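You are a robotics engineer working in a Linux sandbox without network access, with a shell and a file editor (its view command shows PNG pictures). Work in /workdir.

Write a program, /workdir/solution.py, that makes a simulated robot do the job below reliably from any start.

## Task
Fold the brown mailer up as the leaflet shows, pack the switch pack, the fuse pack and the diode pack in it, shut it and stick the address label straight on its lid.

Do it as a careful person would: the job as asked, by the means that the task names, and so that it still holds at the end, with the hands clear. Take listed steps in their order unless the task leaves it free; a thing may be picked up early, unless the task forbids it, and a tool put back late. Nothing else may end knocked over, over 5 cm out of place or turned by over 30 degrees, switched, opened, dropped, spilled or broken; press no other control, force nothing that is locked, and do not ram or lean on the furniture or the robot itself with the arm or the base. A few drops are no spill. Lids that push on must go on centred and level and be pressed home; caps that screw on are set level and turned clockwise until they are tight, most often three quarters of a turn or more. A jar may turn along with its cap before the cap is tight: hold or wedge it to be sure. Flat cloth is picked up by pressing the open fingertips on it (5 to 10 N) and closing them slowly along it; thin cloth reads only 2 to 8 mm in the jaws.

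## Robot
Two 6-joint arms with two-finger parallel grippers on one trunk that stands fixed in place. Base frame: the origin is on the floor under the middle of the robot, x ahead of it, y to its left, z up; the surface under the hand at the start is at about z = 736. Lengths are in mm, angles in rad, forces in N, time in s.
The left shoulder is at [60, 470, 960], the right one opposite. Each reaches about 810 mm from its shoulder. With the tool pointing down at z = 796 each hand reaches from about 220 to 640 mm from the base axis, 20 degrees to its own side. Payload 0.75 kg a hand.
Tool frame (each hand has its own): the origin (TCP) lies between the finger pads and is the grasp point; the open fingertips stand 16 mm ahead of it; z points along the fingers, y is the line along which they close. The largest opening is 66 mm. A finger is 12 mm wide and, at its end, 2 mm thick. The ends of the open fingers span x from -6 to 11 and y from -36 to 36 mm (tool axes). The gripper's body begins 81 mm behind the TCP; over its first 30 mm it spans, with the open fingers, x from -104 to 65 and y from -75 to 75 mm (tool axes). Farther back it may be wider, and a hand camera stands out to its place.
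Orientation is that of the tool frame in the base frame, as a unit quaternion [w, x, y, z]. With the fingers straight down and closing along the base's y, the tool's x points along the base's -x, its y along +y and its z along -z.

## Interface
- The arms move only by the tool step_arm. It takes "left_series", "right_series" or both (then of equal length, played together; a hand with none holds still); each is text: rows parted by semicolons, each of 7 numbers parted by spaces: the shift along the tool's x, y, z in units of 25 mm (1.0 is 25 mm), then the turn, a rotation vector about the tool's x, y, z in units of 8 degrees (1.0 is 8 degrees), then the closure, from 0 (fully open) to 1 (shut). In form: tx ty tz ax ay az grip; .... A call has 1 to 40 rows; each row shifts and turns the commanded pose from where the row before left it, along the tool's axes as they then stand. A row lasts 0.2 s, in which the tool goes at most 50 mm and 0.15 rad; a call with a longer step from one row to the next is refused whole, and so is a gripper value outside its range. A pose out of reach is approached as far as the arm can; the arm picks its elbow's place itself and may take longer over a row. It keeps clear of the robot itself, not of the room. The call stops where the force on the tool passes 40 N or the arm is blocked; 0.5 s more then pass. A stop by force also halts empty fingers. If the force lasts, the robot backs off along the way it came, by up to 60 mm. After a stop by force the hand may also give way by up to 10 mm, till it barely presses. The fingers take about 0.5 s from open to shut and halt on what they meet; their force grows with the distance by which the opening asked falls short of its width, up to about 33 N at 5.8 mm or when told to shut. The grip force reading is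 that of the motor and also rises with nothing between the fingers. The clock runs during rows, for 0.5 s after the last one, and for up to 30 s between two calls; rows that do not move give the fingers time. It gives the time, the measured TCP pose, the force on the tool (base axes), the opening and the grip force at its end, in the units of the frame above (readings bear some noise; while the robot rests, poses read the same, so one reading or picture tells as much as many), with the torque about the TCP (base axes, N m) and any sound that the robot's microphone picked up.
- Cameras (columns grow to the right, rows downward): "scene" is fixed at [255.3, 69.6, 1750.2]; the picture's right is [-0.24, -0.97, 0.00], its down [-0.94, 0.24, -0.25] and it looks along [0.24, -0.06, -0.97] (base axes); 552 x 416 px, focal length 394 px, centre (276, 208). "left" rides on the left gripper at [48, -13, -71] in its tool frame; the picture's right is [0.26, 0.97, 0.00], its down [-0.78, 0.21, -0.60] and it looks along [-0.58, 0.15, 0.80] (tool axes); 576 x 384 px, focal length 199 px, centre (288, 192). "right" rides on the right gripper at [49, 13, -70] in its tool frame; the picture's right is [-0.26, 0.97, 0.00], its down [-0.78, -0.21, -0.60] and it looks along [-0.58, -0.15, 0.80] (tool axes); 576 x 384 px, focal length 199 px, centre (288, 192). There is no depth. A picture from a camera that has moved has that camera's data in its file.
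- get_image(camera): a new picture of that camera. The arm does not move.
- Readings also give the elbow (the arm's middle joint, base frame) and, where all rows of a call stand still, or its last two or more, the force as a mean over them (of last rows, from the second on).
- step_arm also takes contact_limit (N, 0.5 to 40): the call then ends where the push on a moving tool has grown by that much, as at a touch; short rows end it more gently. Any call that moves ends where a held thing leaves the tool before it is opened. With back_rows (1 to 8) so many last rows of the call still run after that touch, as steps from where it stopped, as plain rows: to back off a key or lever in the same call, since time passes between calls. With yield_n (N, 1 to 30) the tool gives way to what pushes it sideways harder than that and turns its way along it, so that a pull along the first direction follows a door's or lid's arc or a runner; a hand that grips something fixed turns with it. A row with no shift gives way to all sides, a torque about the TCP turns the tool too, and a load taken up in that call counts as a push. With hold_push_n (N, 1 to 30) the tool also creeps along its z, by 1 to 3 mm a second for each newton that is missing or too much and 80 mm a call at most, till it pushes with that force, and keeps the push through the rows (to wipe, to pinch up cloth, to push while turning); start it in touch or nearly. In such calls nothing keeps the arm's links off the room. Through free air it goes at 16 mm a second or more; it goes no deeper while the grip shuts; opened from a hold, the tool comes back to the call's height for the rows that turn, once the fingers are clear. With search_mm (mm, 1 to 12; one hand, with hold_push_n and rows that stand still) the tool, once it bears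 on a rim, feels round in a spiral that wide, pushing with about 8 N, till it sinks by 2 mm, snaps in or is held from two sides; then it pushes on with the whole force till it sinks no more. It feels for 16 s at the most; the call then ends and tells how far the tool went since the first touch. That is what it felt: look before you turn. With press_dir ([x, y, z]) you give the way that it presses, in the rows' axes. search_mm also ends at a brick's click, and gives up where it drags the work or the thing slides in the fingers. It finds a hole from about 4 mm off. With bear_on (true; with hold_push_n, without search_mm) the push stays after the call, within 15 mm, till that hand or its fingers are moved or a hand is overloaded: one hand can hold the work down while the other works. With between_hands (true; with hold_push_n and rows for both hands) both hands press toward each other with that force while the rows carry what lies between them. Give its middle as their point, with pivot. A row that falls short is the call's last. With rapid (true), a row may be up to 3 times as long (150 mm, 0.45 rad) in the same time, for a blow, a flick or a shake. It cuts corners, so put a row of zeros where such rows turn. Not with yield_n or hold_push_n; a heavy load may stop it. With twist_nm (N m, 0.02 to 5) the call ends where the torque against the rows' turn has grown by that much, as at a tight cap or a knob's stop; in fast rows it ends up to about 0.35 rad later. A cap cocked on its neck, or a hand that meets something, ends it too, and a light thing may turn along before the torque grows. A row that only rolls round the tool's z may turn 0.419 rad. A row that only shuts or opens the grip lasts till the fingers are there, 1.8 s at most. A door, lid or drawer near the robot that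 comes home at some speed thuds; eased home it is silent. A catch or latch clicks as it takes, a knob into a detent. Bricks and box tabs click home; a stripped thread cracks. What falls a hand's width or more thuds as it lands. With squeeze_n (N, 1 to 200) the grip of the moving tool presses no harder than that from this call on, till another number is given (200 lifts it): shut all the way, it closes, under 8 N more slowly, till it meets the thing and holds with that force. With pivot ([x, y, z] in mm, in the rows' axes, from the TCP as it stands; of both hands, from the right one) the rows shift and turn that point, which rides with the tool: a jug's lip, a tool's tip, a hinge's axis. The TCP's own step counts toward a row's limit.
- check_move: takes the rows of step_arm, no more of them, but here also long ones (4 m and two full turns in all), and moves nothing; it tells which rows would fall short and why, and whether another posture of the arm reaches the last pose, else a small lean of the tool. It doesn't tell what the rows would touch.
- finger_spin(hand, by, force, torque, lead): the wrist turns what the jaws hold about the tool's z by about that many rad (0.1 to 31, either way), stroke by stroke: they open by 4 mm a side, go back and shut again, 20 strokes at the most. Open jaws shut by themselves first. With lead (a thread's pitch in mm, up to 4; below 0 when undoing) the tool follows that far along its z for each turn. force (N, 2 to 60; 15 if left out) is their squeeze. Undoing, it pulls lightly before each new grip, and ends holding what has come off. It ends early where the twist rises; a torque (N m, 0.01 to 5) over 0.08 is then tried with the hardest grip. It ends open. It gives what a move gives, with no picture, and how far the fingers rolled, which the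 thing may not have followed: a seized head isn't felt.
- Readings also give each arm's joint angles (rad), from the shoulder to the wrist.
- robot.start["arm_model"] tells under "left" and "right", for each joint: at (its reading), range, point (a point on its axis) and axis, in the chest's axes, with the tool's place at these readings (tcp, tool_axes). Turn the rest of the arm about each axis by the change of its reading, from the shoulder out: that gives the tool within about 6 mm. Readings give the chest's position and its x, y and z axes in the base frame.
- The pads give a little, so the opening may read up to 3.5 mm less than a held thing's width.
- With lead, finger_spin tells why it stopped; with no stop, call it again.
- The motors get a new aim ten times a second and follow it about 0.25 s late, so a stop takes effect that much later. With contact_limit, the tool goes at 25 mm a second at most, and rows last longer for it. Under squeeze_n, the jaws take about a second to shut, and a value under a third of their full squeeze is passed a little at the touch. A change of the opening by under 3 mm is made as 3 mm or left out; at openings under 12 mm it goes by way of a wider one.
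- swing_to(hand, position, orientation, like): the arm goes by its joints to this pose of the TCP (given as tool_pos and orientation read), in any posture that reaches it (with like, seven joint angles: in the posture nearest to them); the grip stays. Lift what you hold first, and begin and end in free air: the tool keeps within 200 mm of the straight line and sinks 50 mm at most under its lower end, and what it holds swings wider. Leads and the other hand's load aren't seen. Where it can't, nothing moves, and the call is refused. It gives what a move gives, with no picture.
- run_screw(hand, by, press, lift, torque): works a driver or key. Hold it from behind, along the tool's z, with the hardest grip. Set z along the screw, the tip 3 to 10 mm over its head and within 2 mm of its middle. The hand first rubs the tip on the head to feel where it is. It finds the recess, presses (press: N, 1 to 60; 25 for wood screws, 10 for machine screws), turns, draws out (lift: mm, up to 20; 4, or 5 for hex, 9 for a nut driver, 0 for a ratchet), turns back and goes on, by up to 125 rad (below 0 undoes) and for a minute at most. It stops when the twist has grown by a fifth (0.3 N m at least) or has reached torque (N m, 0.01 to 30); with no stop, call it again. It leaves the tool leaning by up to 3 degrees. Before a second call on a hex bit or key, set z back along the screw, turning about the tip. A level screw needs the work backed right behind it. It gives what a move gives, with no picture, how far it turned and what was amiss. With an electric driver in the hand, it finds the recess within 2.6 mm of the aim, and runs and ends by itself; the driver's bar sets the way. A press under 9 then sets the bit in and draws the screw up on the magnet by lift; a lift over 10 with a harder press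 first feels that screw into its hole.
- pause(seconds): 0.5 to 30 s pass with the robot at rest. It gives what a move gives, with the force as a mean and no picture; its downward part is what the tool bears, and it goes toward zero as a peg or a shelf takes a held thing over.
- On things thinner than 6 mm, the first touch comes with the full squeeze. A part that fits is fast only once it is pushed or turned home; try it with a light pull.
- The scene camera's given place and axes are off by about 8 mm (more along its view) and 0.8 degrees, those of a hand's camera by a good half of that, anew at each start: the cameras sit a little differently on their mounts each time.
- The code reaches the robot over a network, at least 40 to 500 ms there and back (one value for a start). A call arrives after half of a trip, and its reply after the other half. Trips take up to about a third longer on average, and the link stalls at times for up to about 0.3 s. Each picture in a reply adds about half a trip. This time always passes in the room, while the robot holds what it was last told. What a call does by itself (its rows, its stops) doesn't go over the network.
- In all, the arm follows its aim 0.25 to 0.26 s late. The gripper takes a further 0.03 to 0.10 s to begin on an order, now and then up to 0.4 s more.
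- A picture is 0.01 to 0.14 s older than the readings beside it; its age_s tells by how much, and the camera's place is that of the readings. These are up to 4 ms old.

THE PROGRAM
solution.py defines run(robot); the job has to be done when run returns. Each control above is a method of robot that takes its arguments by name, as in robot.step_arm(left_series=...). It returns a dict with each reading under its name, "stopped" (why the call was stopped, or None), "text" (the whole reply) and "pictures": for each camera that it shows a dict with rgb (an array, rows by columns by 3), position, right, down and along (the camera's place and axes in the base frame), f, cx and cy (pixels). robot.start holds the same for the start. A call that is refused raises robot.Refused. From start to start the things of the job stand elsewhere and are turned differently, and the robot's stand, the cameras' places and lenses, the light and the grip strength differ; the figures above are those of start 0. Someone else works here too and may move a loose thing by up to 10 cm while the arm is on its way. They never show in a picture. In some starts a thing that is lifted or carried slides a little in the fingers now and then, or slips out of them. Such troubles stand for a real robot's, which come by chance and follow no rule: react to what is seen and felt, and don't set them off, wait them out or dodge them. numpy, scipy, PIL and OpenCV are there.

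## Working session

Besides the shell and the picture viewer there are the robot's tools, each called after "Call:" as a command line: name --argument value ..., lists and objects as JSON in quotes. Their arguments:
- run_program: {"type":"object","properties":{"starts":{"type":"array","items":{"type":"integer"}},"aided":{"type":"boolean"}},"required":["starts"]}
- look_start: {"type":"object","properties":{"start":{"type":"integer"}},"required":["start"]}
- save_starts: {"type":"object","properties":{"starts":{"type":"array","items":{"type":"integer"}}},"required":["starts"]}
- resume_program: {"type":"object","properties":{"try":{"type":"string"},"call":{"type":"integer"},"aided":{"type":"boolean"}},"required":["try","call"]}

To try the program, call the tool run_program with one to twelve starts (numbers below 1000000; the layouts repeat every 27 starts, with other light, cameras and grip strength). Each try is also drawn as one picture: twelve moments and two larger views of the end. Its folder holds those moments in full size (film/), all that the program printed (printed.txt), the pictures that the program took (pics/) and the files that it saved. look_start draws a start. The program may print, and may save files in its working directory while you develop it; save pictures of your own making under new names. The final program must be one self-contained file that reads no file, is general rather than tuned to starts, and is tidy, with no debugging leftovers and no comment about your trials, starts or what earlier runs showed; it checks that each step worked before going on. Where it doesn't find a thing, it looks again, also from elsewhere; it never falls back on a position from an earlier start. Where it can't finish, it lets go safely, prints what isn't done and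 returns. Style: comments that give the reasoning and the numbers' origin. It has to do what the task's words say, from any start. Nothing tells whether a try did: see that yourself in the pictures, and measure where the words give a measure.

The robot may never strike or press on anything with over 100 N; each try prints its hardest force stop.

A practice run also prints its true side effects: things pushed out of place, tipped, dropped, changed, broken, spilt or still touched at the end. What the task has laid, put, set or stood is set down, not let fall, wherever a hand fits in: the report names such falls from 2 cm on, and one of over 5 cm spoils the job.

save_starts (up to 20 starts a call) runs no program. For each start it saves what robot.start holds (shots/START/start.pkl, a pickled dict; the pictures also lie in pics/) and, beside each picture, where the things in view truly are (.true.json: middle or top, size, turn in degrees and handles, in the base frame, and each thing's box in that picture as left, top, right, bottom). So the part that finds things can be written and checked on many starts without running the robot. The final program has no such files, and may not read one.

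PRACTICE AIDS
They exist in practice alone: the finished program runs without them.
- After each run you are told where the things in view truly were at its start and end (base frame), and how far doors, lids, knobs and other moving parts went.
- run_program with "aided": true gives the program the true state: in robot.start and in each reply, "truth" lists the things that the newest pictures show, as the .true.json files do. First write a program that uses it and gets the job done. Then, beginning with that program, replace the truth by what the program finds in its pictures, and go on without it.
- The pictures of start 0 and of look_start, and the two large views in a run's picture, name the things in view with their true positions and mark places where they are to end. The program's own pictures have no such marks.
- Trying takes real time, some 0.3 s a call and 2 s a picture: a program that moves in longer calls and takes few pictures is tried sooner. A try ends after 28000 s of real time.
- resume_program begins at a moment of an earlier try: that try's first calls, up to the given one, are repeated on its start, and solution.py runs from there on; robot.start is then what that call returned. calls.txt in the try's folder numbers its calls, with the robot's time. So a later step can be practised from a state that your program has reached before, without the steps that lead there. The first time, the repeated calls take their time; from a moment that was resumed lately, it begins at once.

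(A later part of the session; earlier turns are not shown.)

```bash
cd /workdir && cat dev/hooks.py dev/aid.py dev/x_pry.py dev/x_back.py go.sh all.sh lg.sh dev/mock.py dev/tr.py
```

```text
# ---- development hooks (not part of the final program) ----
import pickle, time, os, sys, traceback, json
np.set_printoptions(suppress=True, linewidth=220, precision=1)
SHORT={'front wall':'F','back wall':'B','right front ear':'RFe','right back ear':'RBe','left front ear':'LFe','left back ear':'LBe','right outer wall':'Ro','right wall top':'Rt','right inner wall':'Ri','left outer wall':'Lo','left wall top':'Lt','left inner wall':'Li','lid':'lid','right wing':'Rw','left wing':'Lw','tuck':'tuck'}
def tname(n): return 'brown mailer '+{'tuck':'tuck flap','right wing':'right lid wing','left wing':'left lid wing'}.get(n,n)
def astr(A): return ' '.join(f'{SHORT[k]}{v:.0f}' for k,v in A.items() if k in SHORT and abs(v)>1.5)
B=None
class Spy:
    def __init__(s,robot,n=0):
        s.r=robot; s.start=robot.start; s.Refused=robot.Refused; s.n=n; s.truth={}; s.fresh={}; s.f=open('log.txt','w',buffering=1); s.pk=open('log.pkl','wb'); s.t=0; s.t0=time.time(); s.note(robot.start)
        global SPY; SPY=s
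    def note(s,r):
        s.fresh={t['name']:t for t in r.get('truth') or []}; s.truth.update(s.fresh); s.t=r.get('time',s.t)
    def __getattr__(s,k):
        if k.startswith('__'): raise AttributeError(k)
        def call(**kw):
            r=getattr(s.r,k)(**kw); s.n+=1; s.note(r)
            e={a:b for a,b in r.items() if a!='pictures'}; e.update(n=s.n,call=k,camera=kw.get('camera'),cmd=B and {a.name:(a.sent,a.q,a.sense,a.push,a.zero,a.trim,a.foot,a.mount) for a in B.rig.arms},mailer=B and B.mailer and (B.mailer.pose,B.mailer.angles),true=(s.truth.get('brown mailer'),s.angles()))
            pickle.dump(e,s.pk); s.pk.flush()
            if r.get('stopped'): log('STOP',r['stopped'][:150])
            for l in r.get('text','').split('\n'):
                if 'sound' in l or 'short' in l: log('  >>',l[:200])
            return r
        return call
    def angles(s): return {n:s.truth[tname(n)]['now'] for n in NAMES if tname(n) in s.truth}
    def tstr(s):
        m=s.truth.get('brown mailer')
        return (f"M{[int(v) for v in m['centre']]}/{m['yaw']:.0f}/{m['tilt']:.0f} " if m else '')+astr(s.angles())
def log(*a): print(SPY.n,f'{SPY.t:.0f}s',*a,file=SPY.f)
def save(b,tag):
    rig=b.rig
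    st=dict(n=SPY.n,truth=SPY.truth,arms=[dict(a.__dict__) for a in rig.arms],rig={k:v for k,v in rig.__dict__.items() if k not in('robot','left','right','arms')},
            pose=b.mailer.pose,angles=b.mailer.angles,room=b.room.__dict__,rest={k:v for k,v in b.__dict__.items() if k not in('rig','mailer','room')})
    import gzip; pickle.dump(st,gzip.open(f'state_{SPY.n}.gz','wb',1)); log('SAVED',tag)
def load(b):
    """resume: find the saved state whose readings equal robot.start"""
    import gzip,glob
    me=os.getcwd().split('_')[-1]
    for f in [os.environ['STATE']] if 'STATE' in os.environ else [f for f in open('/workdir/dev/resume.txt').read().split() if f.split('/')[0].split('_')[-1]==me]:
        st=pickle.load(gzip.open(f'/workdir/runs/{f}.gz' if '/' in f else f'/workdir/mock/{f}.gz'))
        if all(norm(np.subtract(st['arms'][0]['reply'][k],SPY.start[k]))<3 for k in('left_tool_pos','right_tool_pos')) and abs(st['arms'][0]['reply']['time']-SPY.start['time'])<10: break
    else: raise SystemExit('no state matches')
    SPY.n=st['n']; SPY.truth={**st['truth'],**SPY.truth}
    for a,d in zip(b.rig.arms,st['arms']): a.habits=np.zeros((2,6)); a.__dict__.update(d)
    b.rig.__dict__.update(st['rig']); b.mailer=Mailer(st['pose'],st['angles']); b.room=Room.__new__(Room); b.room.__dict__.update(st['room']); b.__dict__.update(st['rest'])
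def ps(p): return f'({p[0,3]:.1f},{p[1,3]:.1f})/{yaw_of(p):.1f}'
def wstr(p):
    w=p.stroke.ways; a=w.axes[p.way]; z=-a[:3,2]; az=heading(z); el=np.degrees(np.arcsin(np.clip(z[2],-1,1))); r=-yaw_of(inverse(leaning(az,el,0))@a)%360
    return f'{p.arm.name[0].upper()}@{w.spot[p.way].round().astype(int).tolist()} az{az:.0f} el{el:.0f} r{r:.0f}'.replace(', ',',')
def tipm(b,arm,finger=0,gap=OPEN): return apply(inverse(b.mailer.pose)@arm.tool(),fingertip(finger,gap))
def fm(b,arm): return rotate(inverse(b.mailer.pose),arm.reading('wrist_force')).round()
def trace(cls,name,show):
    f=getattr(cls,name)
    def g(self,*a,**k):
        r=f(self,*a,**k); t=show(self,r,*a,**k)
        if t: log(name,t)
        return r
    setattr(cls,name,g)
_view=Rig.view
def _aided_view(self,arm=None):
    v=_view(self,arm)
    if B.mailer is not None: B.mailer=B.mailer.bent(SPY.angles())
    return v
Rig.view=_aided_view
LAST=[0]; OUT=[{}]
def show_look(b,r,*a):
    t=SPY.tstr().replace(', ',',')
    if t!=LAST[0] and not any(x.push.any() for x in b.rig.arms): LAST[0]=t; return f'{ps(b.mailer.pose)} {t}'
trace(Bench,'look',show_look)
trace(Handler,'drag',lambda b,r,parts,track:ps(track[-1]))
trace(Handler,'engage',lambda b,r,*a:' '.join(map(wstr,r)))
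def begin(robot,cls):
    global B
    if robot.start['time']>1:
        B=b=cls.__new__(cls); b.rig=Rig.__new__(Rig); b.rig.robot=Spy(robot); b.rig.left,b.rig.right=b.rig.arms=[Arm.__new__(Arm) for _ in range(2)]; load(b)
    else:
        B=b=cls(Spy(robot))
        b.rig.move(*[Path(a).through(joint_line(a.q,PARKED)) for a in b.rig.arms])
        log('scatter',b.calibrate(),ps(b.mailer.pose),b.rig.table_z,SPY.tstr()); save(b,'cal')
    return b
def run(robot):
    try: main(robot)
    except Exception: log(' < '.join(f'{f.name}:{f.lineno}' for f in traceback.extract_tb(sys.exc_info()[2])[::-1]),repr(sys.exc_info()[1]))
    raise SystemExit('test')
trace(Handler,'tow',lambda b,r,parts,track:wstr(parts[0])+ps(track[-1]))
def steps(b,STEPS,tries=2):
    for i,(t,how,out,done) in enumerate(STEPS):
      for k in range(tries+1):
        if done(b.mailer.angles): break
        if k==tries: return
        def later():
            s=b.shape.bent(out)
            for t,_,o,_ in STEPS[i+1:]: yield t(s); s=s.bent(o)
        OUT[0]=out; task=t(b.shape); log('step',i,[len(k.ways.cost) for k in task.strokes])
        try:
            parts=b.engage(task,later(),int(how=='pry'))
            getattr(b,how)(parts); b.look(*[p.arm for p in parts]); save(b,'')
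        except Setback as e: log('SETBACK',i,e); b.recover()
    log('DONE')
def fine(name,rows=8):
    """log the true angles every few rows of this method"""
    f=getattr(Handler,name)
    def g(b,*a,**k):
        global CALL_ROWS
        CALL_ROWS=rows; take=Rig.take; seen=[SPY.angles()]; o=[]
        def t(s,r):
            take(s,r); A=SPY.angles(); d={n:v for n,v in A.items() if abs(v-seen[0].get(n,0))>2.5}
            if d: seen[0].update(d); m=SPY.truth['brown mailer']; o.append(' '.join(f'{SHORT[k]}{v:.0f}' for k,v in d.items())+(f" T{m['tilt']:.0f}" if m['tilt']>1.5 else ''))
        Rig.take=t
        try: return f(b,*a,**k)
        finally:
            CALL_ROWS=40; Rig.take=take
            if o: log(name,'|'.join(o))
    setattr(Handler,name,g)
def trial(b,name,along,inset,force,squeeze,P,tilt=0):
    rig=b.rig; st=prying(b.shape,name,along,36)
    c,parts=cast_task(b.room,rig.arms,Task([st]),b.mailer.pose)
    if not parts: return
    part,=parts; b.approach(parts); arm=part.arm; out=rotate(b.mailer.pose,PANELS[name].outward); f=part.stroke.ways.finger[part.way]
    hover,down,up,*_=[k._replace(tool=shift(-out*(7-inset)/2)@k.tool,gap=k.gap+7-inset) for k in b.keys(part)]
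    D=turn(rotate(b.mailer.pose,hinge_axis(name)),tilt,apply(down.tool,fingertip(-f,down.gap)))@down.tool
    rig.move(Path(arm).wait(.4,gap=50).wait(gap=down.gap).line(shift(7*Z)@D,40)); rig.settle(arm,within=1.3); o=[]
    def rec():
        g=arm.reading('gripper_width'); h=tipm(b,arm,-f,g); e=tipm(b,arm,f,g); Q=PANELS[name]
        o.append(f"[g{g:.1f} s{arm.reading('grip_force'):.0f} h{(h-Q.hinge)@Q.outward:.1f} dz{e[2]-h[2]:.1f} a{SPY.angles()[name]:.0f}]"); return g
    try:
        rig.move(Path(arm).line(D,15).wait(.6,push=-force*Z).wait(gap=48).wait(.8,push=-force*Z-P*out).wait(.4),squeeze_n=squeeze); rec()
        rig.move(Path(arm).line(up.tool,20,fingertip(f,down.gap))); rec()
        rig.move(Path(arm).line(D,60,fingertip(f,down.gap)))
    except Setback: o.append('stop')
    rig.move(Path(arm).wait(push=NO_PUSH).by(6*Z,20,gap=OPEN).line(hover.tool),squeeze_n=200)
    log(inset,force,squeeze,P,tilt,*o)
def main(robot):
    b=begin(robot,Handler)
    Bench.look=Bench.look.__closure__[0].cell_contents
    for a in((7,18,8.5,6),(7,18,14,6),(7,18,20,6),(7,12,14,6),(4,18,8.5,6),(4,18,14,6),(0,18,8.5,6),(0,18,14,6),(7,18,14,6,-1),(4,12,12,6),(7,18,14,0),(4,18,20,6)):
            try: trial(b,'front wall',(25,),*a)
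            except Setback as e: log(e)
STEPS=[(pry_front_wall,'pry',{'front wall':22},lambda A:A['front wall']>16),
 (lambda s:crease_front_wall(s,143),'perform',{'front wall':85},lambda A:A['front wall']>70),
 (pry_tuck,'pry',{'tuck':22},lambda A:A['tuck']>13 or A['back wall']>20),
 (lift_lid,'perform',{'back wall':42},lambda A:A['back wall']>25),
 (lambda s:crease_back_wall(s,147),'perform',{'back wall':85},lambda A:A['back wall']>70)]
def main(robot):
    fine('perform',8)
    steps(begin(robot,Handler),STEPS)
#!/bin/bash
# go.sh tail state : build and dry-run
cd /workdir; [ -n "$2" ] && echo "${@:2}" > dev/resume.txt; python3 build.py dev/aid.py dev/$1.py && python3 dev/mock.py | tail -${N:-14} | cut -c1-200
#!/bin/bash
# all.sh tail [layouts]: mock over layouts
cd /workdir; python3 build.py dev/aid.py dev/$1.py || exit; L=${@:2}; [ -z "$L" ] && L=$(seq 0 26)
export OMP_NUM_THREADS=1 OPENBLAS_NUM_THREADS=1
echo $L | tr ' ' '\n' | xargs -P2 -I{} sh -c 'timeout 500 python3 dev/mock.py {} >/dev/null 2>&1'
for s in $L; do f=/tmp/mock/$s/log.txt; if grep -q DONE $f; then echo -n "$s:d$(grep -c drag $f)t$(grep -c tow $f)s$(grep -c SETB $f) "; else echo -n "$s:FAIL[$(tail -1 $f | cut -d" " -f3- | sed "s/SETBACK //;s/there is no place.*/place/;s/the arms find no hold.*/hold/" | cut -c1-150)] "; fi; done
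#!/bin/bash
# lg.sh [run prefix]: logs of the last run
cd /workdir/runs; p=${1:-$(ls | tail -1 | cut -c1-3)}; for d in $p*; do echo "== $d"; grep -v SAVED $d/log.txt | tail -${N:-40} | cut -c1-${W:-170}; echo states $(grep SAVED $d/log.txt | cut -d' ' -f1); done
"""dry run of solution.py from a saved state, without physics or pictures: python3 dev/mock.py [state]"""
import sys,os,gzip,pickle; sys.path.insert(0,'/workdir')
os.makedirs('/tmp/mock',exist_ok=True); os.chdir('/tmp/mock')
import solution as S, numpy as np
f=sys.argv[1] if len(sys.argv)>1 else open('/workdir/dev/resume.txt').read().split()[0]
st=pickle.load(gzip.open(f'/workdir/runs/{f}.gz' if '/' in f else f'/workdir/mock/{f}.gz'))
d='/tmp/mock/'+f.replace('/','_'); os.makedirs(d,exist_ok=True); os.chdir(d)
os.environ['STATE']=f
class R:
    start=st['arms'][0]['reply']; Refused=KeyError
def move(self,*paths,**k):
    for p in paths:
        if p.rows:
            for r in p.rows: p.arm.command(r)
    S.SPY.t+=.2*max([len(p.rows) for p in paths],default=0)+1; S.SPY.n+=1
S.Rig.move=move; S.Rig.settle=lambda *a,**k:None; S.Rig.pause=lambda *a:None; S.Arm.joints=lambda s:s.q
S.Bench.look=lambda s,*a,**k:None; S.MOCK=True; S.save=lambda *a:None
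_perf=S.Handler.perform; _pry=S.Handler.pry
def after(f):
    def g(b,parts,*a,**k):
        keys=b.keys(parts[0]); A=dict(b.mailer.angles); r=f(b,parts,*a,**k)
        if b.mailer.angles==A:
            b.mailer=b.mailer.bent(S.OUT[0])
        return r
    return g
S.Handler.perform=after(_perf); S.Handler.pry=after(_pry)
try: S.run(R)
except SystemExit: pass
print(open('log.txt').read(),end='')
"""python3 dev/tr.py run first last [arms] : tips and forces in the mailer frame"""
from util import *
FINGER=int(os.environ.get("F",0))
def states(run):
    for e in entries(run):
        if 'left_tool_pos' in e and e.get('mailer') and e.get('cmd'):
            A={}
            for n,c in e['cmd'].items():
                a=A[n]=Arm.__new__(Arm); a.name=n; a.shoulder=SHOULDER[n]; a.reply=e; a.sent,a.q,a.sense,a.push,a.zero,a.trim,a.foot,a.mount=c
            yield e,A
def tip(a,M,q=None):
    T=M@a.tool(q); g=a.reading('gripper_width'); P=apply(T,[[x,y*g/2,TIP_Z] for x in TIP_X for y in(-1,1)])
    return np.r_[apply(T,fingertip(FINGER,g))[:2],P[:,2].min()]
if __name__=='__main__':
  for e,A in states(sys.argv[1]):
    if int(sys.argv[2])<=e['n']<=int(sys.argv[3]):
        o=[]; M=inverse(e['mailer'][0])
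        for n,a in A.items():
            if n[0] in (sys.argv[4:] or ['lr'])[0]: o+=[n[0],tip(a,M,a.q),'is',tip(a,M),f'g{a.reading("gripper_width"):.1f}',rotate(M,a.reading('wrist_force')).round().astype(int)]
        print(e['n'],*o)
```

```bash
cd /workdir && ./lg.sh 040; ./lg.sh 039 | head -70; ls runs | tail -30 | tr '\n' ' '
```

```text
== 040_start0
60 140s 7 18 8.5 6 0 [g55.1 s5 h8.2 dz-2.7 a0] [g47.9 s0 h5.9 dz4.7 a0]
70 161s 7 18 14 6 0 [g55.9 s12 h6.1 dz-2.7 a0] [g48.3 s0 h4.4 dz4.9 a0]
84 186s 7 18 20 6 0 [g54.3 s19 h8.2 dz-2.2 a0] [g47.9 s0 h5.1 dz4.9 a0]
93 206s 7 12 14 6 0 [g55.5 s12 h7.3 dz-2.6 a0] [g47.1 s0 h2.1 dz4.6 a0]
106 230s STOP stopped in row 3 (right hand): the force on the tool passed its limit at 40 N (the readings are from after the stop); the commanded pose is now the me
109 234s 4 18 8.5 6 0 [g58.5 s6 h4.7 dz-2.7 a0] [g48.6 s0 h-2.5 dz4.6 a0] stop
120 256s 4 18 14 6 0 [g57.0 s13 h5.1 dz-2.5 a0] [g47.9 s0 h2.6 dz5.0 a0]
130 277s 0 18 8.5 6 0 [g60.4 s8 h3.5 dz-2.8 a0] [g49.8 s0 h-4.0 dz4.8 a0]
139 296s 0 18 14 6 0 [g60.4 s12 h3.9 dz-2.5 a0] [g49.0 s0 h-5.8 dz4.8 a0]
153 317s 7 18 14 6 -1 [g48.6 s2 h17.8 dz-2.8 a0] [g47.1 s0 h6.5 dz4.9 a0]
162 337s 4 12 12 6 0 [g58.1 s10 h4.2 dz-2.4 a0] [g47.9 s0 h-2.2 dz4.9 a0]
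171 357s 7 18 14 0 0 [g55.1 s13 h7.3 dz-2.7 a0] [g48.3 s0 h10.1 dz5.3 a0]
184 381s 4 18 20 6 0 [g56.2 s19 h6.7 dz-2.7 a0] [g47.9 s0 h-2.5 dz4.7 a0]
states
== 039_start0
52 117s scatter 0.557736599496731 (404.5,-109.5)/-128.9 735.8096622383295 M[406, -111, 738]/-129/0 
52 117s step 0 [40]
55 125s look (404.3,-109.5)/-128.9 M[406,-111,738]/-129/0 
55 125s engage R@[-55,-58,3] az-0 el70 r180
67 149s look (413.3,-127.0)/-127.3 M[415,-128,738]/-127/0 
67 149s step 0 [40]
70 154s engage R@[-25,-58,3] az-180 el90 r360
77 172s look (420.4,-135.4)/-126.8 M[423,-136,738]/-127/0 
states 52 67 77
== 039_start19
51 105s scatter 5.442910392970648 (361.9,-236.8)/-94.2 744.2633901140777 M[368, -236, 746]/-94/0 
51 105s step 0 [40]
55 116s look (361.6,-236.9)/-94.1 M[368,-236,746]/-94/0 
66 130s drag (300.0,-240.0)/-140.0
69 130s look (310.0,-224.5)/-116.3 M[317,-224,746]/-116/0 
88 150s drag (320.0,-260.0)/-140.0
91 150s look (320.3,-260.1)/-137.2 M[327,-260,746]/-137/0 
102 165s drag (340.0,-260.0)/-140.0
105 165s look (337.4,-261.0)/-139.2 M[344,-260,746]/-139/0 
108 173s engage R@[-55,-58,3] az-180 el90 r360
116 192s look (346.9,-273.2)/-137.5 M[359,-283,776]/-138/1 F-3 Ro-3
116 192s step 0 [40]
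119 196s look (351.3,-292.5)/-135.3 M[358,-292,746]/-135/0 
122 198s engage R@[-25,-58,3] az-180 el90 r360
129 220s look (351.7,-293.2)/-133.8 M[375,-311,776]/-134/1 F-3
states 51 116 129
== 039_start8
52 111s scatter 0.7998018010587664 (461.1,-241.6)/3.6 744.9521905416416 M[460, -242, 746]/3/0 
52 111s step 0 [40]
55 116s look (460.9,-241.8)/3.6 M[460,-242,746]/3/0 
55 116s engage R@[-55,-58,3] az-180 el90 r180
62 134s look (461.0,-240.4)/3.5 M[460,-241,746]/3/0 F20
62 134s step 1 [48]
65 140s engage R@[-28,-94,2] az-90 el0 r90
82 180s perform F42|F77|F114|F139 RFe-4 LFe-4|F122 RFe-1 LFe-1|F87|F83
84 180s look (462.2,-238.4)/3.7 M[462,-240,746]/3/0 F83
84 180s step 2 [30]
92 207s tow R@[-55,-94,2] az-65 el0 r90(460.0,-120.0)/170.0
94 207s look (460.8,-120.2)/170.5 M[461,-121,746]/170/0 F83
97 213s engage R@[30,221,3] az-0 el90 r360
104 231s look (462.6,-106.5)/170.5 M[462,-108,746]/170/0 F83 tuck21
104 231s step 3 [84, 110]
108 239s engage R@[50,258,0] az90 el40 r90 L@[138,-15,3] az-60 el68 r135
123 269s perform B13 lid10 tuck25|B35 tuck30|B59|B85|B94 lid7 tuck27|B70 lid4|B47 lid1 tuck23|B44
126 269s look (462.8,-109.0)/170.7 M[463,-109,746]/171/0 F83 B43 tuck22
126 269s step 4 [192, 170]
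131 281s engage R@[58,174,0] az105 el15 r180 L@[138,15,3] az-30 el54 r180
152 325s perform B78|B111 lid4|B138 lid18 RBe-4|RBe-7|B134 lid10 RBe-1|B102|B82 lid6
155 325s look (464.4,-108.8)/170.9 M[464,-110,746]/171/0 F83 B82 lid6 tuck22
155 325s DONE
states 52 62 84 104 126 155
022_start7 023_start0 023_start1 023_start2 023_start3 023_start4 023_start5 023_start6 023_start8 024_start1 025_start1 026_start1 027_start1 028_start4 028_start5 028_start8 029_start5 030_start5 031_start8 032_start4 033_start8 034_start5 035_start4 036_start5 037_start4 038_start4 039_start0 039_start19 039_start8 040_start0 
```

View /workdir/start0/pics/000_scene.png

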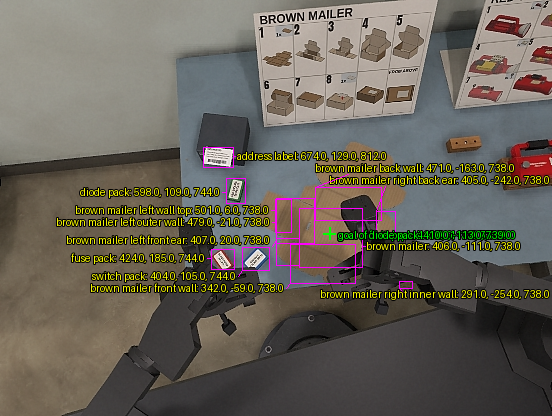

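```bash
cd /workdir && cat > dev/x_pry.py <<'E'
def trial(b,name,along,force,squeeze,tilts,roll=None,pic=False):
    rig=b.rig; st=prying(b.shape,name,along,36)
    if roll is not None: st.ways.cost[st.ways.finger!=roll]+=50
    c,parts=cast_task(b.room,rig.arms,Task([st]),b.mailer.pose)
    if not parts: return
    part,=parts; b.approach(parts); arm=part.arm; out=rotate(b.mailer.pose,PANELS[name].outward); f=part.stroke.ways.finger[part.way]
    hover,down,up,*_=b.keys(part)
    D=lambda t:turn(rotate(b.mailer.pose,hinge_axis(name)),t+2.5,apply(down.tool,fingertip(-f,down.gap)))@down.tool
    rig.move(Path(arm).wait(.4,gap=50).wait(gap=down.gap).line(shift(7*Z)@D(tilts[0]),40)); rig.settle(arm,within=1.3); o=[]
    def rec():
        g=arm.reading('gripper_width'); h=tipm(b,arm,-f,g); e=tipm(b,arm,f,g); Q=PANELS[name]
        o.append(f"[g{g:.1f} s{arm.reading('grip_force'):.0f} e{(e-Q.hinge)@Q.outward:.1f} z{h[2]:.1f},{e[2]:.1f} a{SPY.angles()[name]:.1f}]")
        if pic: rig.view(arm)
        return g
    try:
        rig.move(Path(arm).line(D(tilts[0]),15).wait(.6,push=-force*Z)); rec()
        rig.move(Path(arm).wait(gap=48).wait(1.2),squeeze_n=squeeze); rec()
        for t in tilts[1:]:
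            rig.move(Path(arm).line(D(t),5,fingertip(f,down.gap)).wait(.4))
            if rec()<50: break
        rig.move(Path(arm).line(D(0),60,fingertip(f,down.gap)))
    except Setback: o.append('stop')
    rig.move(Path(arm).wait(push=NO_PUSH).by(6*Z,20,gap=OPEN).line(hover.tool),squeeze_n=200)
    log(wstr(part),force,squeeze,*o)
def main(robot):
    b=begin(robot,Handler)
    Bench.look=Bench.look.__closure__[0].cell_contents
    for a in((18,10,(-2.5,-1.8,-1,0,1,3,6),None,True),(18,10,(-1.5,-1,0,1,3,6)),(18,10,(-2.5,-1.8,-1,0,1,3,6),1),(18,10,(-2.5,-1.8,-1,0,1,3,6),-1)):
            try: trial(b,'front wall',(25,),*a)
            except Setback as e: log(e)
E
./go.sh x_pry 039_start0/state_52 039_start8/state_52
```

```text
52 117s main:1808 < run:1749 TypeError("'NoneType' object is not subscriptable")
```

Call:
resume_program --try "039_start0" --call 52 --aided true

```text
start 0: the program crashed; ended at 236 s after 64 calls; force stops 0; side effects: none; picture: runs/041_start0/film.png
truly, at the start (base frame, mm): brown mailer middle [406.0, -111.0, 738.0], turned -129.0 degrees; switch pack middle [404.0, 105.0, 744.0], turned 122.0 degrees; brown mailer inside top [410.0, -113.0, 739.0], turned -129.0 degrees; fuse pack middle [424.0, 185.0, 744.0], turned -158.0 degrees; diode pack middle [598.0, 109.0, 744.0], turned -28.0 degrees; address label middle [674.0, 129.0, 812.0], turned -113.0 degrees; brown mailer right front ear middle [279.0, -139.0, 738.0], turned to -0.0 degrees (shut 90.0, open 0.0); brown mailer front wall middle [342.0, -59.0, 738.0], turned to 0.0 degrees (shut 90.0, open 0.0); brown mailer right outer wall middle [334.0, -200.0, 738.0], turned to -0.0 degrees (shut 90.0, open 0.0); brown mailer right wall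 top middle [312.0, -228.0, 738.0], turned to -0.0 degrees (shut 90.0, open 0.0); brown mailer left front ear middle [407.0, 20.0, 738.0], turned to -0.0 degrees (shut 90.0, open 0.0); brown mailer right inner wall middle [291.0, -254.0, 738.0], turned to -0.0 degrees (shut 90.0, open 0.0); brown mailer right back ear middle [405.0, -242.0, 738.0], turned to 0.0 degrees (shut 90.0, open 0.0); brown mailer back wall middle [471.0, -163.0, 738.0], turned to -0.0 degrees (shut 90.0, open 0.0); brown mailer left outer wall middle [479.0, -21.0, 738.0], turned to -0.0 degrees (shut 90.0, open 0.0); brown mailer left wall top middle [501.0, 6.0, 738.0], turned to -0.0 degrees (shut 90.0, open 0.0)
truly, at the end (base frame, mm): brown mailer middle [396.0, -104.0, 738.0], turned -128.0 degrees; switch pack middle [404.0, 105.0, 744.0], turned 122.0 degrees; brown mailer inside top [399.0, -106.0, 739.0], turned -128.0 degrees; fuse pack middle [424.0, 185.0, 744.0], turned -158.0 degrees; diode pack middle [598.0, 109.0, 744.0], turned -28.0 degrees; address label middle [674.0, 129.0, 812.0], turned -113.0 degrees; brown mailer front wall middle [331.0, -53.0, 738.0], turned to -0.0 degrees (shut 90.0, open 0.0); brown mailer left front ear middle [394.0, 27.0, 738.0], turned to 0.1 degrees (shut 90.0, open 0.0); brown mailer left outer wall middle [467.0, -13.0, 738.0], turned to 0.0 degrees (shut 90.0, open 0.0); brown mailer right front ear middle [269.0, -135.0, 738.0], turned to 0.0 degrees (shut 90.0, open 0.0); brown mailer left wall top middle [488.0, 15.0, 738.0], turned to 0.0 degrees (shut 90.0, open 0.0); brown mailer right outer wall middle [326.0, -195.0, 738.0], turned to 0.0 degrees (shut 90.0, open 0.0); brown mailer back wall middle [462.0, -155.0, 738.0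], turned to 0.0 degrees (shut 90.0, open 0.0); brown mailer left inner wall middle [509.0, 41.0, 738.0], turned to 0.0 degrees (shut 90.0, open 0.0); brown mailer left back ear middle [523.0, -73.0, 738.0], turned to 0.0 degrees (shut 90.0, open 0.0); brown mailer right wall top middle [304.0, -222.0, 738.0], turned to 0.0 degrees (shut 90.0, open 0.0)
truly, parts that move: brown mailer right front ear turns from 90 (shut) to 0 (open) degrees: -0 at the start, -0 to -0 on the way, 0 at the end; brown mailer front wall turns from 90 (shut) to 0 (open) degrees: 0 at the start, 0 to 4.5 on the way, -0 at the end; brown mailer right outer wall turns from 90 (shut) to 0 (open) degrees: -0 at the start, -0 to -0 on the way, 0 at the end; brown mailer right wall top turns from 90 (shut) to 0 (open) degrees: -0 at the start, -0 to -0 on the way, 0 at the end; brown mailer left front ear turns from 90 (shut) to 0 (open) degrees: -0 at the start, -0 to 0.1 on the way, 0.1 at the end; brown mailer right inner wall turns from 90 (shut) to 0 (open) degrees: -0 at the start, -0 to -0 on the way, -0 at the end; brown mailer right back ear turns from 90 (shut) to 0 (open) degrees: 0 at the start, 0 to 0 on the way, 0 at the end; brown mailer back wall turns from 90 (shut) to 0 (open) degrees: -0 at the start, -0 to -0 on the way, 0 at the end
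test
```

```bash
cd /workdir && W=500 ./lg.sh
```

```text
== 041_start0
74 154s R@[-25,-58,3] az-180 el90 r360 18 10 [g58.1 s0 e66.0 z3.3,0.5 a0.0] [g54.3 s9 e63.2 z3.2,0.6 a0.0] [g54.0 s9 e63.1 z3.6,1.9 a1.0] [g54.0 s10 e63.2 z3.6,2.4 a1.5] [g52.8 s8 e62.8 z3.7,3.4 a1.9] [g52.4 s8 e62.5 z3.8,4.4 a2.9] [g52.4 s9 e62.6 z4.1,6.5 a4.5] [g46.7 s0 e58.7 z3.7,8.3 a0.0]
88 181s R@[-25,-58,3] az-180 el90 r360 18 10 [g58.1 s1 e64.5 z3.9,1.9 a0.0] [g55.5 s9 e62.2 z3.6,1.5 a0.0] [g55.5 s9 e62.1 z3.7,2.2 a0.7] [g55.5 s8 e62.1 z3.9,3.3 a1.5] [g55.5 s8 e62.0 z4.0,4.2 a2.3] [g48.6 s0 e57.9 z3.9,6.1 a0.0]
101 208s R@[-25,-58,3] az-0 el70 r180 18 10 [g58.5 s0 e65.2 z5.6,3.0 a0.0] [g55.5 s8 e64.3 z5.3,3.1 a0.0] [g55.5 s10 e64.1 z5.3,3.2 a0.1] [g54.3 s9 e63.7 z5.4,3.9 a0.5] [g50.2 s6 e63.6 z5.3,5.0 a0.0] [g47.9 s0 e61.3 z5.4,5.9 a0.0]
116 236s R@[-25,-58,3] az-0 el70 r180 18 10 [g58.1 s0 e63.5 z5.4,2.8 a0.0] [g52.1 s10 e62.9 z5.5,3.1 a0.0] [g52.1 s9 e63.0 z5.5,3.6 a0.0] [g50.2 s5 e62.7 z5.3,4.0 a0.0] [g50.2 s5 e62.7 z5.3,4.9 a0.0] [g48.3 s0 e60.8 z5.4,6.0 a0.0]
states
```

```bash
cd /workdir && python3 -c "
import json,glob
f=glob.glob('shots/0/pics/*scene*.true.json')[0]
d=json.load(open(f))
d=d if isinstance(d,list) else d.get('things',d)
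for t in d: print({k:v for k,v in t.items() if k not in('box','pixels')})
" | cut -c1-260 | grep -v left; ls runs/041_start0/pics | head -30 | tr '\n' ' '; cat dev/sheet.py
```

```text
{'name': 'brown mailer', 'centre': [406.0, -111.0, 738.0], 'size': [166.0, 103.0, 3.0], 'yaw': -129.0, 'tilt': 0, 'foot_top_z': [736.0, 739.0]}
{'name': 'switch pack', 'centre': [404.0, 105.0, 744.0], 'size': [56.0, 40.0, 16.0], 'yaw': 122.0, 'tilt': 0, 'foot_top_z': [736.0, 752.0]}
{'name': 'brown mailer inside', 'top': [410.0, -113.0, 739.0], 'size': [122.0, 76.0], 'yaw': -129.0}
{'name': 'fuse pack', 'centre': [424.0, 185.0, 744.0], 'size': [52.0, 32.0, 16.0], 'yaw': -158.0, 'tilt': 0, 'foot_top_z': [736.0, 752.0]}
{'name': 'diode pack', 'centre': [598.0, 109.0, 744.0], 'size': [58.0, 36.0, 16.0], 'yaw': -28.0, 'tilt': 0, 'foot_top_z': [736.0, 752.0]}
{'name': 'address label', 'centre': [674.0, 129.0, 812.0], 'size': [70.0, 46.0, 0.0], 'yaw': -113.0, 'tilt': 0, 'foot_top_z': [811.0, 812.0]}
{'name': 'brown mailer right front ear', 'centre': [279.0, -139.0, 738.0], 'handles': [[271.0, -155.0, 738.0]], 'moves': 'turns', 'axis': [-0.78, 0.63, 0.0], 'pivot': [291.0, -120.0, 738.0], 'now': -0.0, 'shut_open': [90.0, 0.0]}
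{'name': 'brown mailer front wall', 'centre': [342.0, -59.0, 738.0], 'moves': 'turns', 'axis': [0.63, 0.78, 0.0], 'pivot': [366.0, -79.0, 738.0], 'now': 0.0, 'shut_open': [90.0, 0.0]}
{'name': 'brown mailer right outer wall', 'centre': [334.0, -200.0, 738.0], 'moves': 'turns', 'axis': [-0.78, 0.63, 0.0], 'pivot': [354.0, -176.0, 738.0], 'now': -0.0, 'shut_open': [90.0, 0.0]}
{'name': 'brown mailer right wall top', 'centre': [312.0, -228.0, 738.0], 'moves': 'turns', 'axis': [-0.78, 0.63, 0.0], 'pivot': [314.0, -225.0, 738.0], 'now': -0.0, 'shut_open': [90.0, 0.0]}
{'name': 'brown mailer right inner wall', 'centre': [291.0, -254.0, 738.0], 'handles': [[276.0, -272.0, 738.0]], 'moves': 'turns', 'axis': [-0.78, 0.63, 0.0], 'pivot': [310.0, -230.0, 738.0], 'now': -0.0, 'shut_open': [90.0, 0.0]}
{'name': 'brown mailer right back ear', 'centre': [405.0, -242.0, 738.0], 'handles': [[392.0, -253.0, 738.0]], 'moves': 'turns', 'axis': [-0.78, 0.63, 0.0], 'pivot': [421.0, -226.0, 738.0], 'now': 0.0, 'shut_open': [90.0, 0.0]}
{'name': 'brown mailer back wall', 'centre': [471.0, -163.0, 738.0], 'moves': 'turns', 'axis': [-0.63, -0.78, 0.0], 'pivot': [446.0, -143.0, 738.0], 'now': -0.0, 'shut_open': [90.0, 0.0]}
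069_scene.json 069_scene.png 071_scene.json 071_scene.png 072_right.json 072_right.png 075_right.json 075_right.png 078_right.json 078_right.png 080_right.json 080_right.png 082_right.json 082_right.png 084_right.json 084_right.png 087_right.json 087_right.png 089_right.json 089_right.png 091_right.json 091_right.png 096_scene.json 096_scene.png 097_right.json 097_right.png 112_scene.json 112_scene.png 113_right.json 113_right.png import sys,glob,os
from PIL import Image,ImageDraw
def sheet(files,out='/workdir/v/s.png',cols=3,scale=1.0):
    ims=[Image.open(f).convert('RGB') for f in files]
    w=int(max(i.width for i in ims)*scale);h=int(max(i.height for i in ims)*scale)
    W=Image.new('RGB',(w*cols,h*((len(ims)+cols-1)//cols)))
    for k,(i,f) in enumerate(zip(ims,files)):
        i=i.resize((int(i.width*scale),int(i.height*scale)),Image.LANCZOS); ImageDraw.Draw(i).text((3,3),os.path.basename(f),fill=(255,255,0))
        W.paste(i,(w*(k%cols),h*(k//cols)))
    W.save(out)
if __name__=='__main__':
    sheet(sys.argv[3:],cols=int(sys.argv[1]),scale=float(sys.argv[2]))
```

```bash
cd /workdir && python3 -c "
from PIL import Image
W=Image.new('RGB',(1200,800))
for k,n in enumerate(['075','078','089','091']):
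    i=Image.open(f'runs/041_start0/pics/{n}_right.png').crop((188,110,388,243)).resize((600,400),Image.LANCZOS); W.paste(i,(600*(k%2),400*(k//2)))
W.save('v/s.png')"
```

```text
(no output)
```

View /workdir/v/s.png

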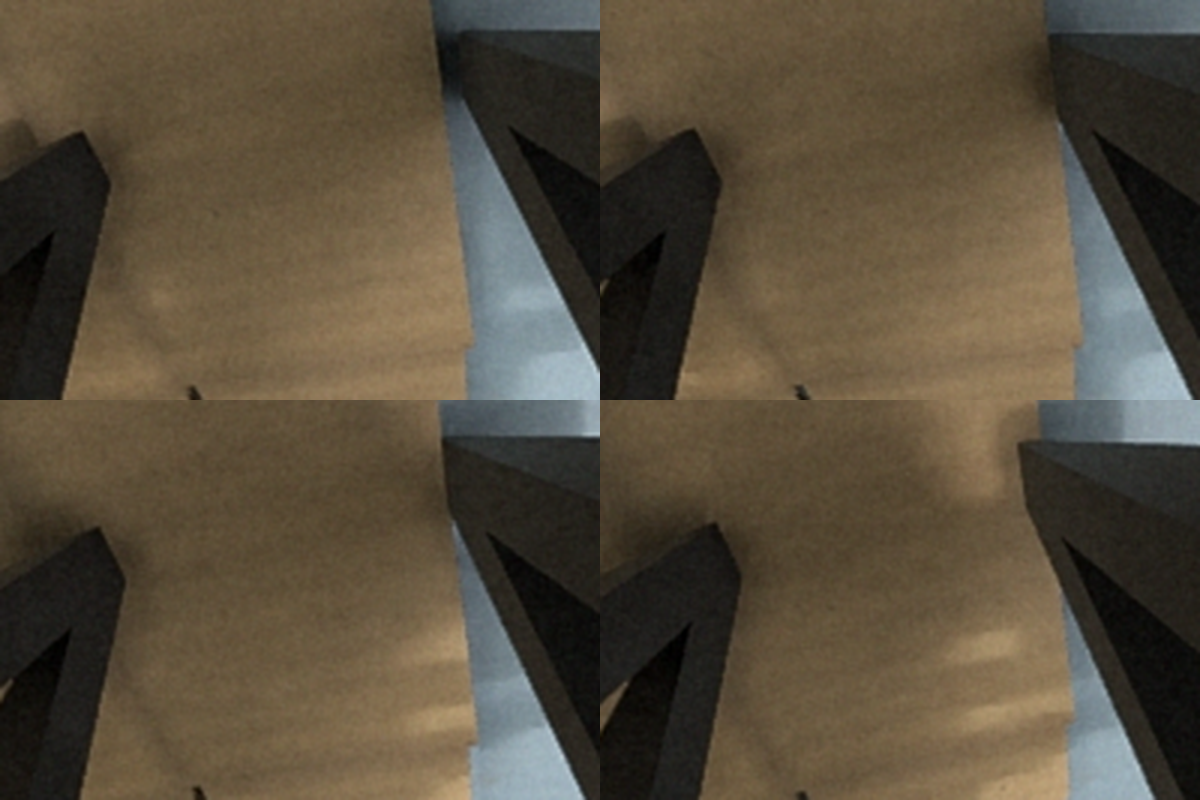

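```bash
cd /workdir/dev && cat > t12.py <<'E'
from tr import *
for run,a,b in (('041_start0',57,102),('040_start0',56,70),('039_start8',56,60),('039_start8',98,102)):
  print(run)
  for e,A in states(run):
    r=A['right']
    if a<=e['n']<=b and r.push.any():
        M=inverse(e['mailer'][0]); 
        err=(backward(r.shoulder,r.sent)-backward(r.shoulder,r.reported()))
        print(e['n'],f"g{r.reading('gripper_width'):.1f}",rotate(M,r.reading('wrist_force')).round().astype(int),r.sense.round().astype(int),(err*STIFFNESS).round(1),f"{e['true'][1]['front wall']:.1f}")
E
python3 t12.py
```

```text
041_start0
57 g58.1 [-5 -1 20] [ 1  1  1 -1 -1  1] [-0.3  8.7  2.4  0.4  0.1 -0.1] 0.0
59 g54.3 [-4  0 24] [ 1  1  1 -1 -1  1] [-0.1  8.6  2.6  0.5 -0.1 -0.1] 0.0
61 g54.0 [-19  -3   9] [-1 -1  1  1 -1 -1] [-0.5 -1.1  2.3  0.4  0.3 -0.2] 1.0
63 g54.0 [-10   0   7] [-1 -1  1  1 -1 -1] [-0.9 -2.8  3.2  0.8 -0.4 -0.3] 1.5
65 g52.8 [-7 -1  8] [-1 -1  1  1 -1 -1] [-1.  -1.8  1.4  0.8  0.7 -0.3] 1.9
67 g52.4 [-6 -2  8] [-1 -1  1  1 -1 -1] [-1.1 -1.8  1.4  0.8  0.6 -0.2] 2.9
69 g52.4 [-17  -2   8] [-1 -1  1  1 -1 -1] [-1.1 -1.6  1.4  0.6  0.5 -0.2] 4.5
71 g46.7 [-17  -1   5] [-1 -1  1  1 -1 -1] [-0.8 -1.7  0.9  0.4  0.7 -0.1] 0.0
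73 g46.7 [16  3 21] [ 1  1 -1 -1  1  1] [ 0.5  9.  -1.  -0.3  0.2  0.3] -0.0
81 g58.1 [-15  -3  21] [ 1  1  1 -1 -1  1] [-0.1  8.8  2.4  0.5  0.7 -0. ] 0.0
82 g55.5 [-8 -1 21] [ 1  1  1 -1 -1  1] [0.  8.3 2.9 0.8 0.3 0. ] 0.0
83 g55.5 [-11  -2  13] [-1  0  1  1 -1 -1] [-0.6  1.6  3.2  0.9  0.3 -0.1] 0.7
84 g55.5 [-11  -2   6] [-1 -1  1  1 -1 -1] [-0.8 -3.   3.2  1.   0.1 -0.2] 1.5
85 g55.5 [-9 -1  6] [-1 -1  1  1 -1 -1] [-0.9 -3.1  3.6  1.2 -0.2 -0.2] 2.3
86 g48.6 [-1  0  3] [-1 -1  1  1 -1 -1] [-0.2 -1.9  1.4  0.4 -0.2  0. ] 0.0
87 g48.3 [18  5 23] [ 1  1 -1 -1  1  1] [ 0.8  8.5  0.  -0.1 -0.9  0.3] -0.0
94 g58.5 [-7 -1 22] [-1  1  0 -1 -1  1] [-0.4  8.9  3.   0.2  1.   0. ] 0.0
95 g55.5 [-1 -2 22] [-1  1  0 -1 -1  1] [-0.3  9.1  2.7 -0.5  1.4  0.3] 0.0
96 g55.5 [-15  -4   8] [-1 -1  1  1 -1 -1] [-0.9 -0.4  4.8  0.7  0.8  0. ] 0.1
97 g54.3 [-13  -3   7] [-1 -1  1  1 -1 -1] [-1.2 -1.5  4.6  1.3  0.5 -0.2] 0.5
98 g50.2 [-10  -3   5] [-1 -1  1  1 -1 -1] [-1.7 -0.9  3.9  0.9  0.3 -0.1] 0.0
99 g47.9 [-12  -3   8] [-1 -1  1  1 -1 -1] [-1.3 -0.6  3.   0.7  1.2 -0. ] 0.0
100 g48.3 [11  2 22] [ 1  1 -1 -1  1  1] [-0.2  9.9 -0.4 -0.   2.4  0.2] -0.0
040_start0
57 g55.1 [-13  -7  23] [ 1  1  1 -1 -1  1] [-3.   9.   2.6 -0.7 -0.1 -0.1] 0.0
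58 g47.9 [-19  -5   6] [-1 -1  1  1  0 -1] [-2.8 -2.8  2.1  0.1  0.6 -0.1] 0.0
59 g48.3 [24  2 26] [ 1  1 -1 -1  1  1] [-0.8 10.2 -0.5 -0.7 -0.9  0.2] -0.0
67 g55.9 [ 7 -5 22] [-1  1 -1 -1 -1  0] [-3.6  8.2  1.2 -0.8 -0.6  0. ] 0.0
68 g48.3 [-10  -4   6] [-1 -1  1  1  1 -1] [-2.5 -3.   2.8 -0.2  0.8  0.1] 0.0
69 g48.6 [23  1 27] [ 1  1 -1 -1  1  1] [-0.7 10.5 -0.7 -0.7 -0.6  0.2] -0.1
039_start8
58 g55.6 [ 2 -4 21] [ 0  1  1  1 -1 -1] [ 2.3  5.7  2.9  0.2 -0.5  0.1] 0.0
59 g55.3 [ -5 -11  18] [ 1  1 -1 -1  1  1] [ 2.5  5.2 -1.3  1.4 -1.5  0.1] 49.4
039_start8
100 g50.0 [ 0  6 23] [ 1  1  1  1 -1 -1] [ 2.4  5.3  1.9  0.5 -1.  -0. ] 83.3
101 g49.9 [ 5 14 19] [ 1  1 -1 -1  1  1] [ 2.8  4.2 -1.6  0.9 -2.5  0. ] 83.3
```

```bash
cd /workdir && python3 - <<'E'
import sys; sys.path.insert(0,'dev')
from ed import sub
sub('35','''        self.friction = FRICTION + LOAD_FRICTION * abs(load)
        lead = (self.friction * (self.habits[0] + self.sense * (1 + self.habits[1])) - SAG * load + self.trim
                + torques(6, TIP, row.push) / STIFFNESS)
''','''        effort = torques(6, TIP, row.push)
        # Pressing down takes the arm's weight off the joints, and with it most of their friction.
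        self.friction, rubbing = (FRICTION + LOAD_FRICTION * abs(net) for net in (load, load - effort))
        lead = (self.friction * self.habits[0] - SAG * load + rubbing * self.sense * (1 + self.habits[1])
                + effort / STIFFNESS + self.trim)
''')
E
cat > dev/x_pry.py <<'E'
def trial(b,name,along,inset,force,squeeze,P,el=90):
    rig=b.rig; st=prying(b.shape,name,along,44)
    st.ways.cost[abs(-st.ways.axes[:,2,2]-sind(el))>.01]+=50
    c,parts=cast_task(b.room,rig.arms,Task([st]),b.mailer.pose)
    if c>45: return
    part,=parts; b.approach(parts); arm=part.arm; out=rotate(b.mailer.pose,PANELS[name].outward); f=part.stroke.ways.finger[part.way]
    hover,down,up,*_=[k._replace(tool=shift(-out*(7-inset)/2)@k.tool,gap=k.gap+7-inset) for k in b.keys(part)]
    D=down.tool
    rig.move(Path(arm).wait(.4,gap=down.gap-8).wait(gap=down.gap).line(shift(7*Z)@D,40)); rig.settle(arm,within=1.3); o=[]
    def rec():
        g=arm.reading('gripper_width'); h=tipm(b,arm,-f,g); e=tipm(b,arm,f,g); Q=PANELS[name]
        o.append(f"[g{g:.1f} s{arm.reading('grip_force'):.0f} z{e[2]:.1f} F{fm(b,arm).astype(int).tolist()} a{SPY.angles().get(name,-9):.1f}]".replace(', ',',')); return g
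    try:
        rig.move(Path(arm).line(D,15).wait(.6,push=-force*Z).wait(gap=down.gap-11).wait(.8,push=-force*Z-P*out).wait(.4),squeeze_n=squeeze); rec()
        rig.move(Path(arm).line(up.tool,15,fingertip(f,down.gap))); rec()
        rig.move(Path(arm).line(D,30,fingertip(f,down.gap)))
    except Setback: o.append('stop')
    rig.move(Path(arm).wait(push=NO_PUSH).by(6*Z,20,gap=OPEN).line(hover.tool),squeeze_n=200)
    log(SHORT[name],wstr(part),inset,force,squeeze,P,*o)
def main(robot):
    b=begin(robot,Handler)
    if Bench.look.__closure__: Bench.look=Bench.look.__closure__[0].cell_contents
    for name in ('front wall','tuck','right inner wall','left inner wall'):
      for a in((7,18,8.5,6),(5,20,12,4),(5,20,12,4,70)):
            try: trial(b,name,(25,-25),*a)
            except Setback as e: log(e)
E
N=3 ./go.sh x_pry
```

```text
100 230s Ri R@[160,25,3] az-90 el90 r360 5 20 12 4 [g66.1 s0 z0.3 F[-7,8,3] a-0.0] [g66.1 s0 z13.4 F[-7,8,3] a-0.0]
106 248s Ri R@[160,25,3] az-90 el70 r180 5 20 12 4 [g66.1 s0 z1.9 F[-7,8,3] a-0.0] [g66.1 s0 z15.0 F[-7,8,3] a-0.0]
112 264s Li L@[-160,-25,3] az-90 el70 r180 5 20 12 4 [g66.1 s0 z1.9 F[-6,9,2] a-0.0] [g66.1 s0 z15.0 F[-6,9,2] a-0.0]
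```

Call:
resume_program --try "039_start0" --call 52 --aided true

```text
start 0: the program crashed; ended at 311 s after 83 calls; force stops 0; side effects: none; picture: runs/042_start0/film.png
truly, at the start (base frame, mm): brown mailer middle [406.0, -111.0, 738.0], turned -129.0 degrees; switch pack middle [404.0, 105.0, 744.0], turned 122.0 degrees; brown mailer inside top [410.0, -113.0, 739.0], turned -129.0 degrees; fuse pack middle [424.0, 185.0, 744.0], turned -158.0 degrees; diode pack middle [598.0, 109.0, 744.0], turned -28.0 degrees; address label middle [674.0, 129.0, 812.0], turned -113.0 degrees; brown mailer right front ear middle [279.0, -139.0, 738.0], turned to -0.0 degrees (shut 90.0, open 0.0); brown mailer front wall middle [342.0, -59.0, 738.0], turned to 0.0 degrees (shut 90.0, open 0.0); brown mailer right outer wall middle [334.0, -200.0, 738.0], turned to -0.0 degrees (shut 90.0, open 0.0); brown mailer right wall top middle [312.0, -228.0, 738.0], turned to -0.0 degrees (shut 90.0, open 0.0); brown mailer left front ear middle [407.0, 20.0, 738.0], turned to -0.0 degrees (shut 90.0, open 0.0); brown mailer right inner wall middle [291.0, -254.0, 738.0], turned to -0.0 degrees (shut 90.0, open 0.0); brown mailer right back ear middle [405.0, -242.0, 738.0], turned to 0.0 degrees (shut 90.0, open 0.0); brown mailer back wall middle [471.0, -163.0, 738.0], turned to -0.0 degrees (shut 90.0, open 0.0); brown mailer left outer wall middle [479.0, -21.0, 738.0], turned to -0.0 degrees (shut 90.0, open 0.0); brown mailer left wall top middle [501.0, 6.0, 738.0], turned to -0.0 degrees (shut 90.0, open 0.0)
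truly, at the end (base frame, mm): brown mailer middle [384.0, -95.0, 738.0], turned -128.0 degrees; switch pack middle [404.0, 105.0, 744.0], turned 122.0 degrees; brown mailer inside top [387.0, -97.0, 739.0], turned -128.0 degrees; diode pack middle [598.0, 109.0, 744.0], turned -28.0 degrees; address label middle [674.0, 129.0, 812.0], turned -113.0 degrees; brown mailer left inner wall middle [496.0, 51.0, 738.0], turned to 0.3 degrees (shut 90.0, open 0.0); brown mailer left wall top middle [475.0, 24.0, 738.0], turned to -0.3 degrees (shut 90.0, open 0.0); brown mailer left outer wall middle [454.0, -3.0, 738.0], turned to 0.0 degrees (shut 90.0, open 0.0); brown mailer left front ear middle [382.0, 36.0, 738.0], turned to 0.1 degrees (shut 90.0, open 0.0); brown mailer left back ear middle [511.0, -63.0, 738.0], turned to 0.1 degrees (shut 90.0, open 0.0); brown mailer front wall middle [318.0, -44.0, 738.0], turned to 0.0 degrees (shut 90.0, open 0.0); brown mailer left lid wing middle [572.0, -119.0, 738.0], turned to 0.1 degrees (shut 90.0, open 0.0); brown mailer back wall middle [450.0, -145.0, 738.0], turned to -0.0 degrees (shut 90.0, open 0.0); label feeder middle [730.0, 106.0, 774.0], turned -113.0 degrees; brown mailer lid middle [514.0, -195.0, 738.0], turned to 0.0 degrees (shut 90.0, open 0.0); thumb screw middle [447.0, -608.0, 795.0], turned -99.0 degrees
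truly, parts that move: brown mailer right front ear turns from 90 (shut) to 0 (open) degrees: -0 at the start, -0 to 0.1 on the way, 0.1 at the end; brown mailer front wall turns from 90 (shut) to 0 (open) degrees: 0 at the start, -0.1 to 10.5 on the way, 0 at the end; brown mailer right outer wall turns from 90 (shut) to 0 (open) degrees: -0 at the start, -0 to 0.1 on the way, 0 at the end; brown mailer right wall top turns from 90 (shut) to 0 (open) degrees: -0 at the start, -0.4 to 0.6 on the way, -0.1 at the end; brown mailer left front ear turns from 90 (shut) to 0 (open) degrees: -0 at the start, -0 to 0.1 on the way, 0.1 at the end; brown mailer right inner wall turns from 90 (shut) to 0 (open) degrees: -0 at the start, -0 to 10.2 on the way, 0.4 at the end; brown mailer right back ear turns from 90 (shut) to 0 (open) degrees: 0 at the start, 0 to 0 on the way, 0 at the end; brown mailer back wall turns from 90 (shut) to 0 (open) degrees: -0 at the start, -0 to 0.1 on the way, -0 at the end
test
```

```bash
cd /workdir && W=200 ./lg.sh
```

```text
== 042_start0
66 150s F R@[-25,-58,3] az-180 el90 r360 7 18 8.5 6 [g55.5 s6 z0.7 F[-7,-6,17] a0.0] [g48.6 s0 z10.5 F[0,-5,11] a0.0]
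78 173s F R@[-25,-58,3] az-180 el90 r360 5 20 12 4 [g58.5 s10 z0.8 F[-12,-5,16] a0.0] [g57.4 s11 z12.7 F[-17,-5,11] a10.5]
87 195s F R@[-25,-58,3] az-0 el70 r180 5 20 12 4 [g53.6 s10 z2.8 F[-1,-4,17] a0.0] [g48.6 s0 z12.0 F[-15,-5,9] a0.0]
96 217s tuck R@[25,221,3] az-0 el90 r180 7 18 8.5 6 [g50.9 s9 z0.8 F[-10,14,16] a0.1] [g50.9 s9 z11.5 F[-16,15,14] a10.8]
104 237s tuck R@[25,221,3] az-0 el90 r180 5 20 12 4 [g52.4 s10 z1.0 F[-7,10,18] a0.1] [g52.4 s10 z11.4 F[-17,13,14] a10.4]
117 263s tuck R@[-25,221,3] az-0 el70 r180 5 20 12 4 [g51.3 s10 z2.6 F[-1,3,17] a0.0] [g51.3 s10 z12.7 F[-16,12,13] a10.3]
126 286s Ri R@[160,25,3] az-90 el90 r360 7 18 8.5 6 [g53.2 s8 z0.7 F[10,-1,12] a0.1] [g53.2 s7 z12.4 F[14,0,12] a10.2]
135 311s Li L@[-160,-25,3] az-90 el70 r180 5 20 12 4 [g53.2 s9 z2.7 F[-3,5,20] a0.3] [g52.8 s10 z14.0 F[-6,-6,17] a10.3]
states
```

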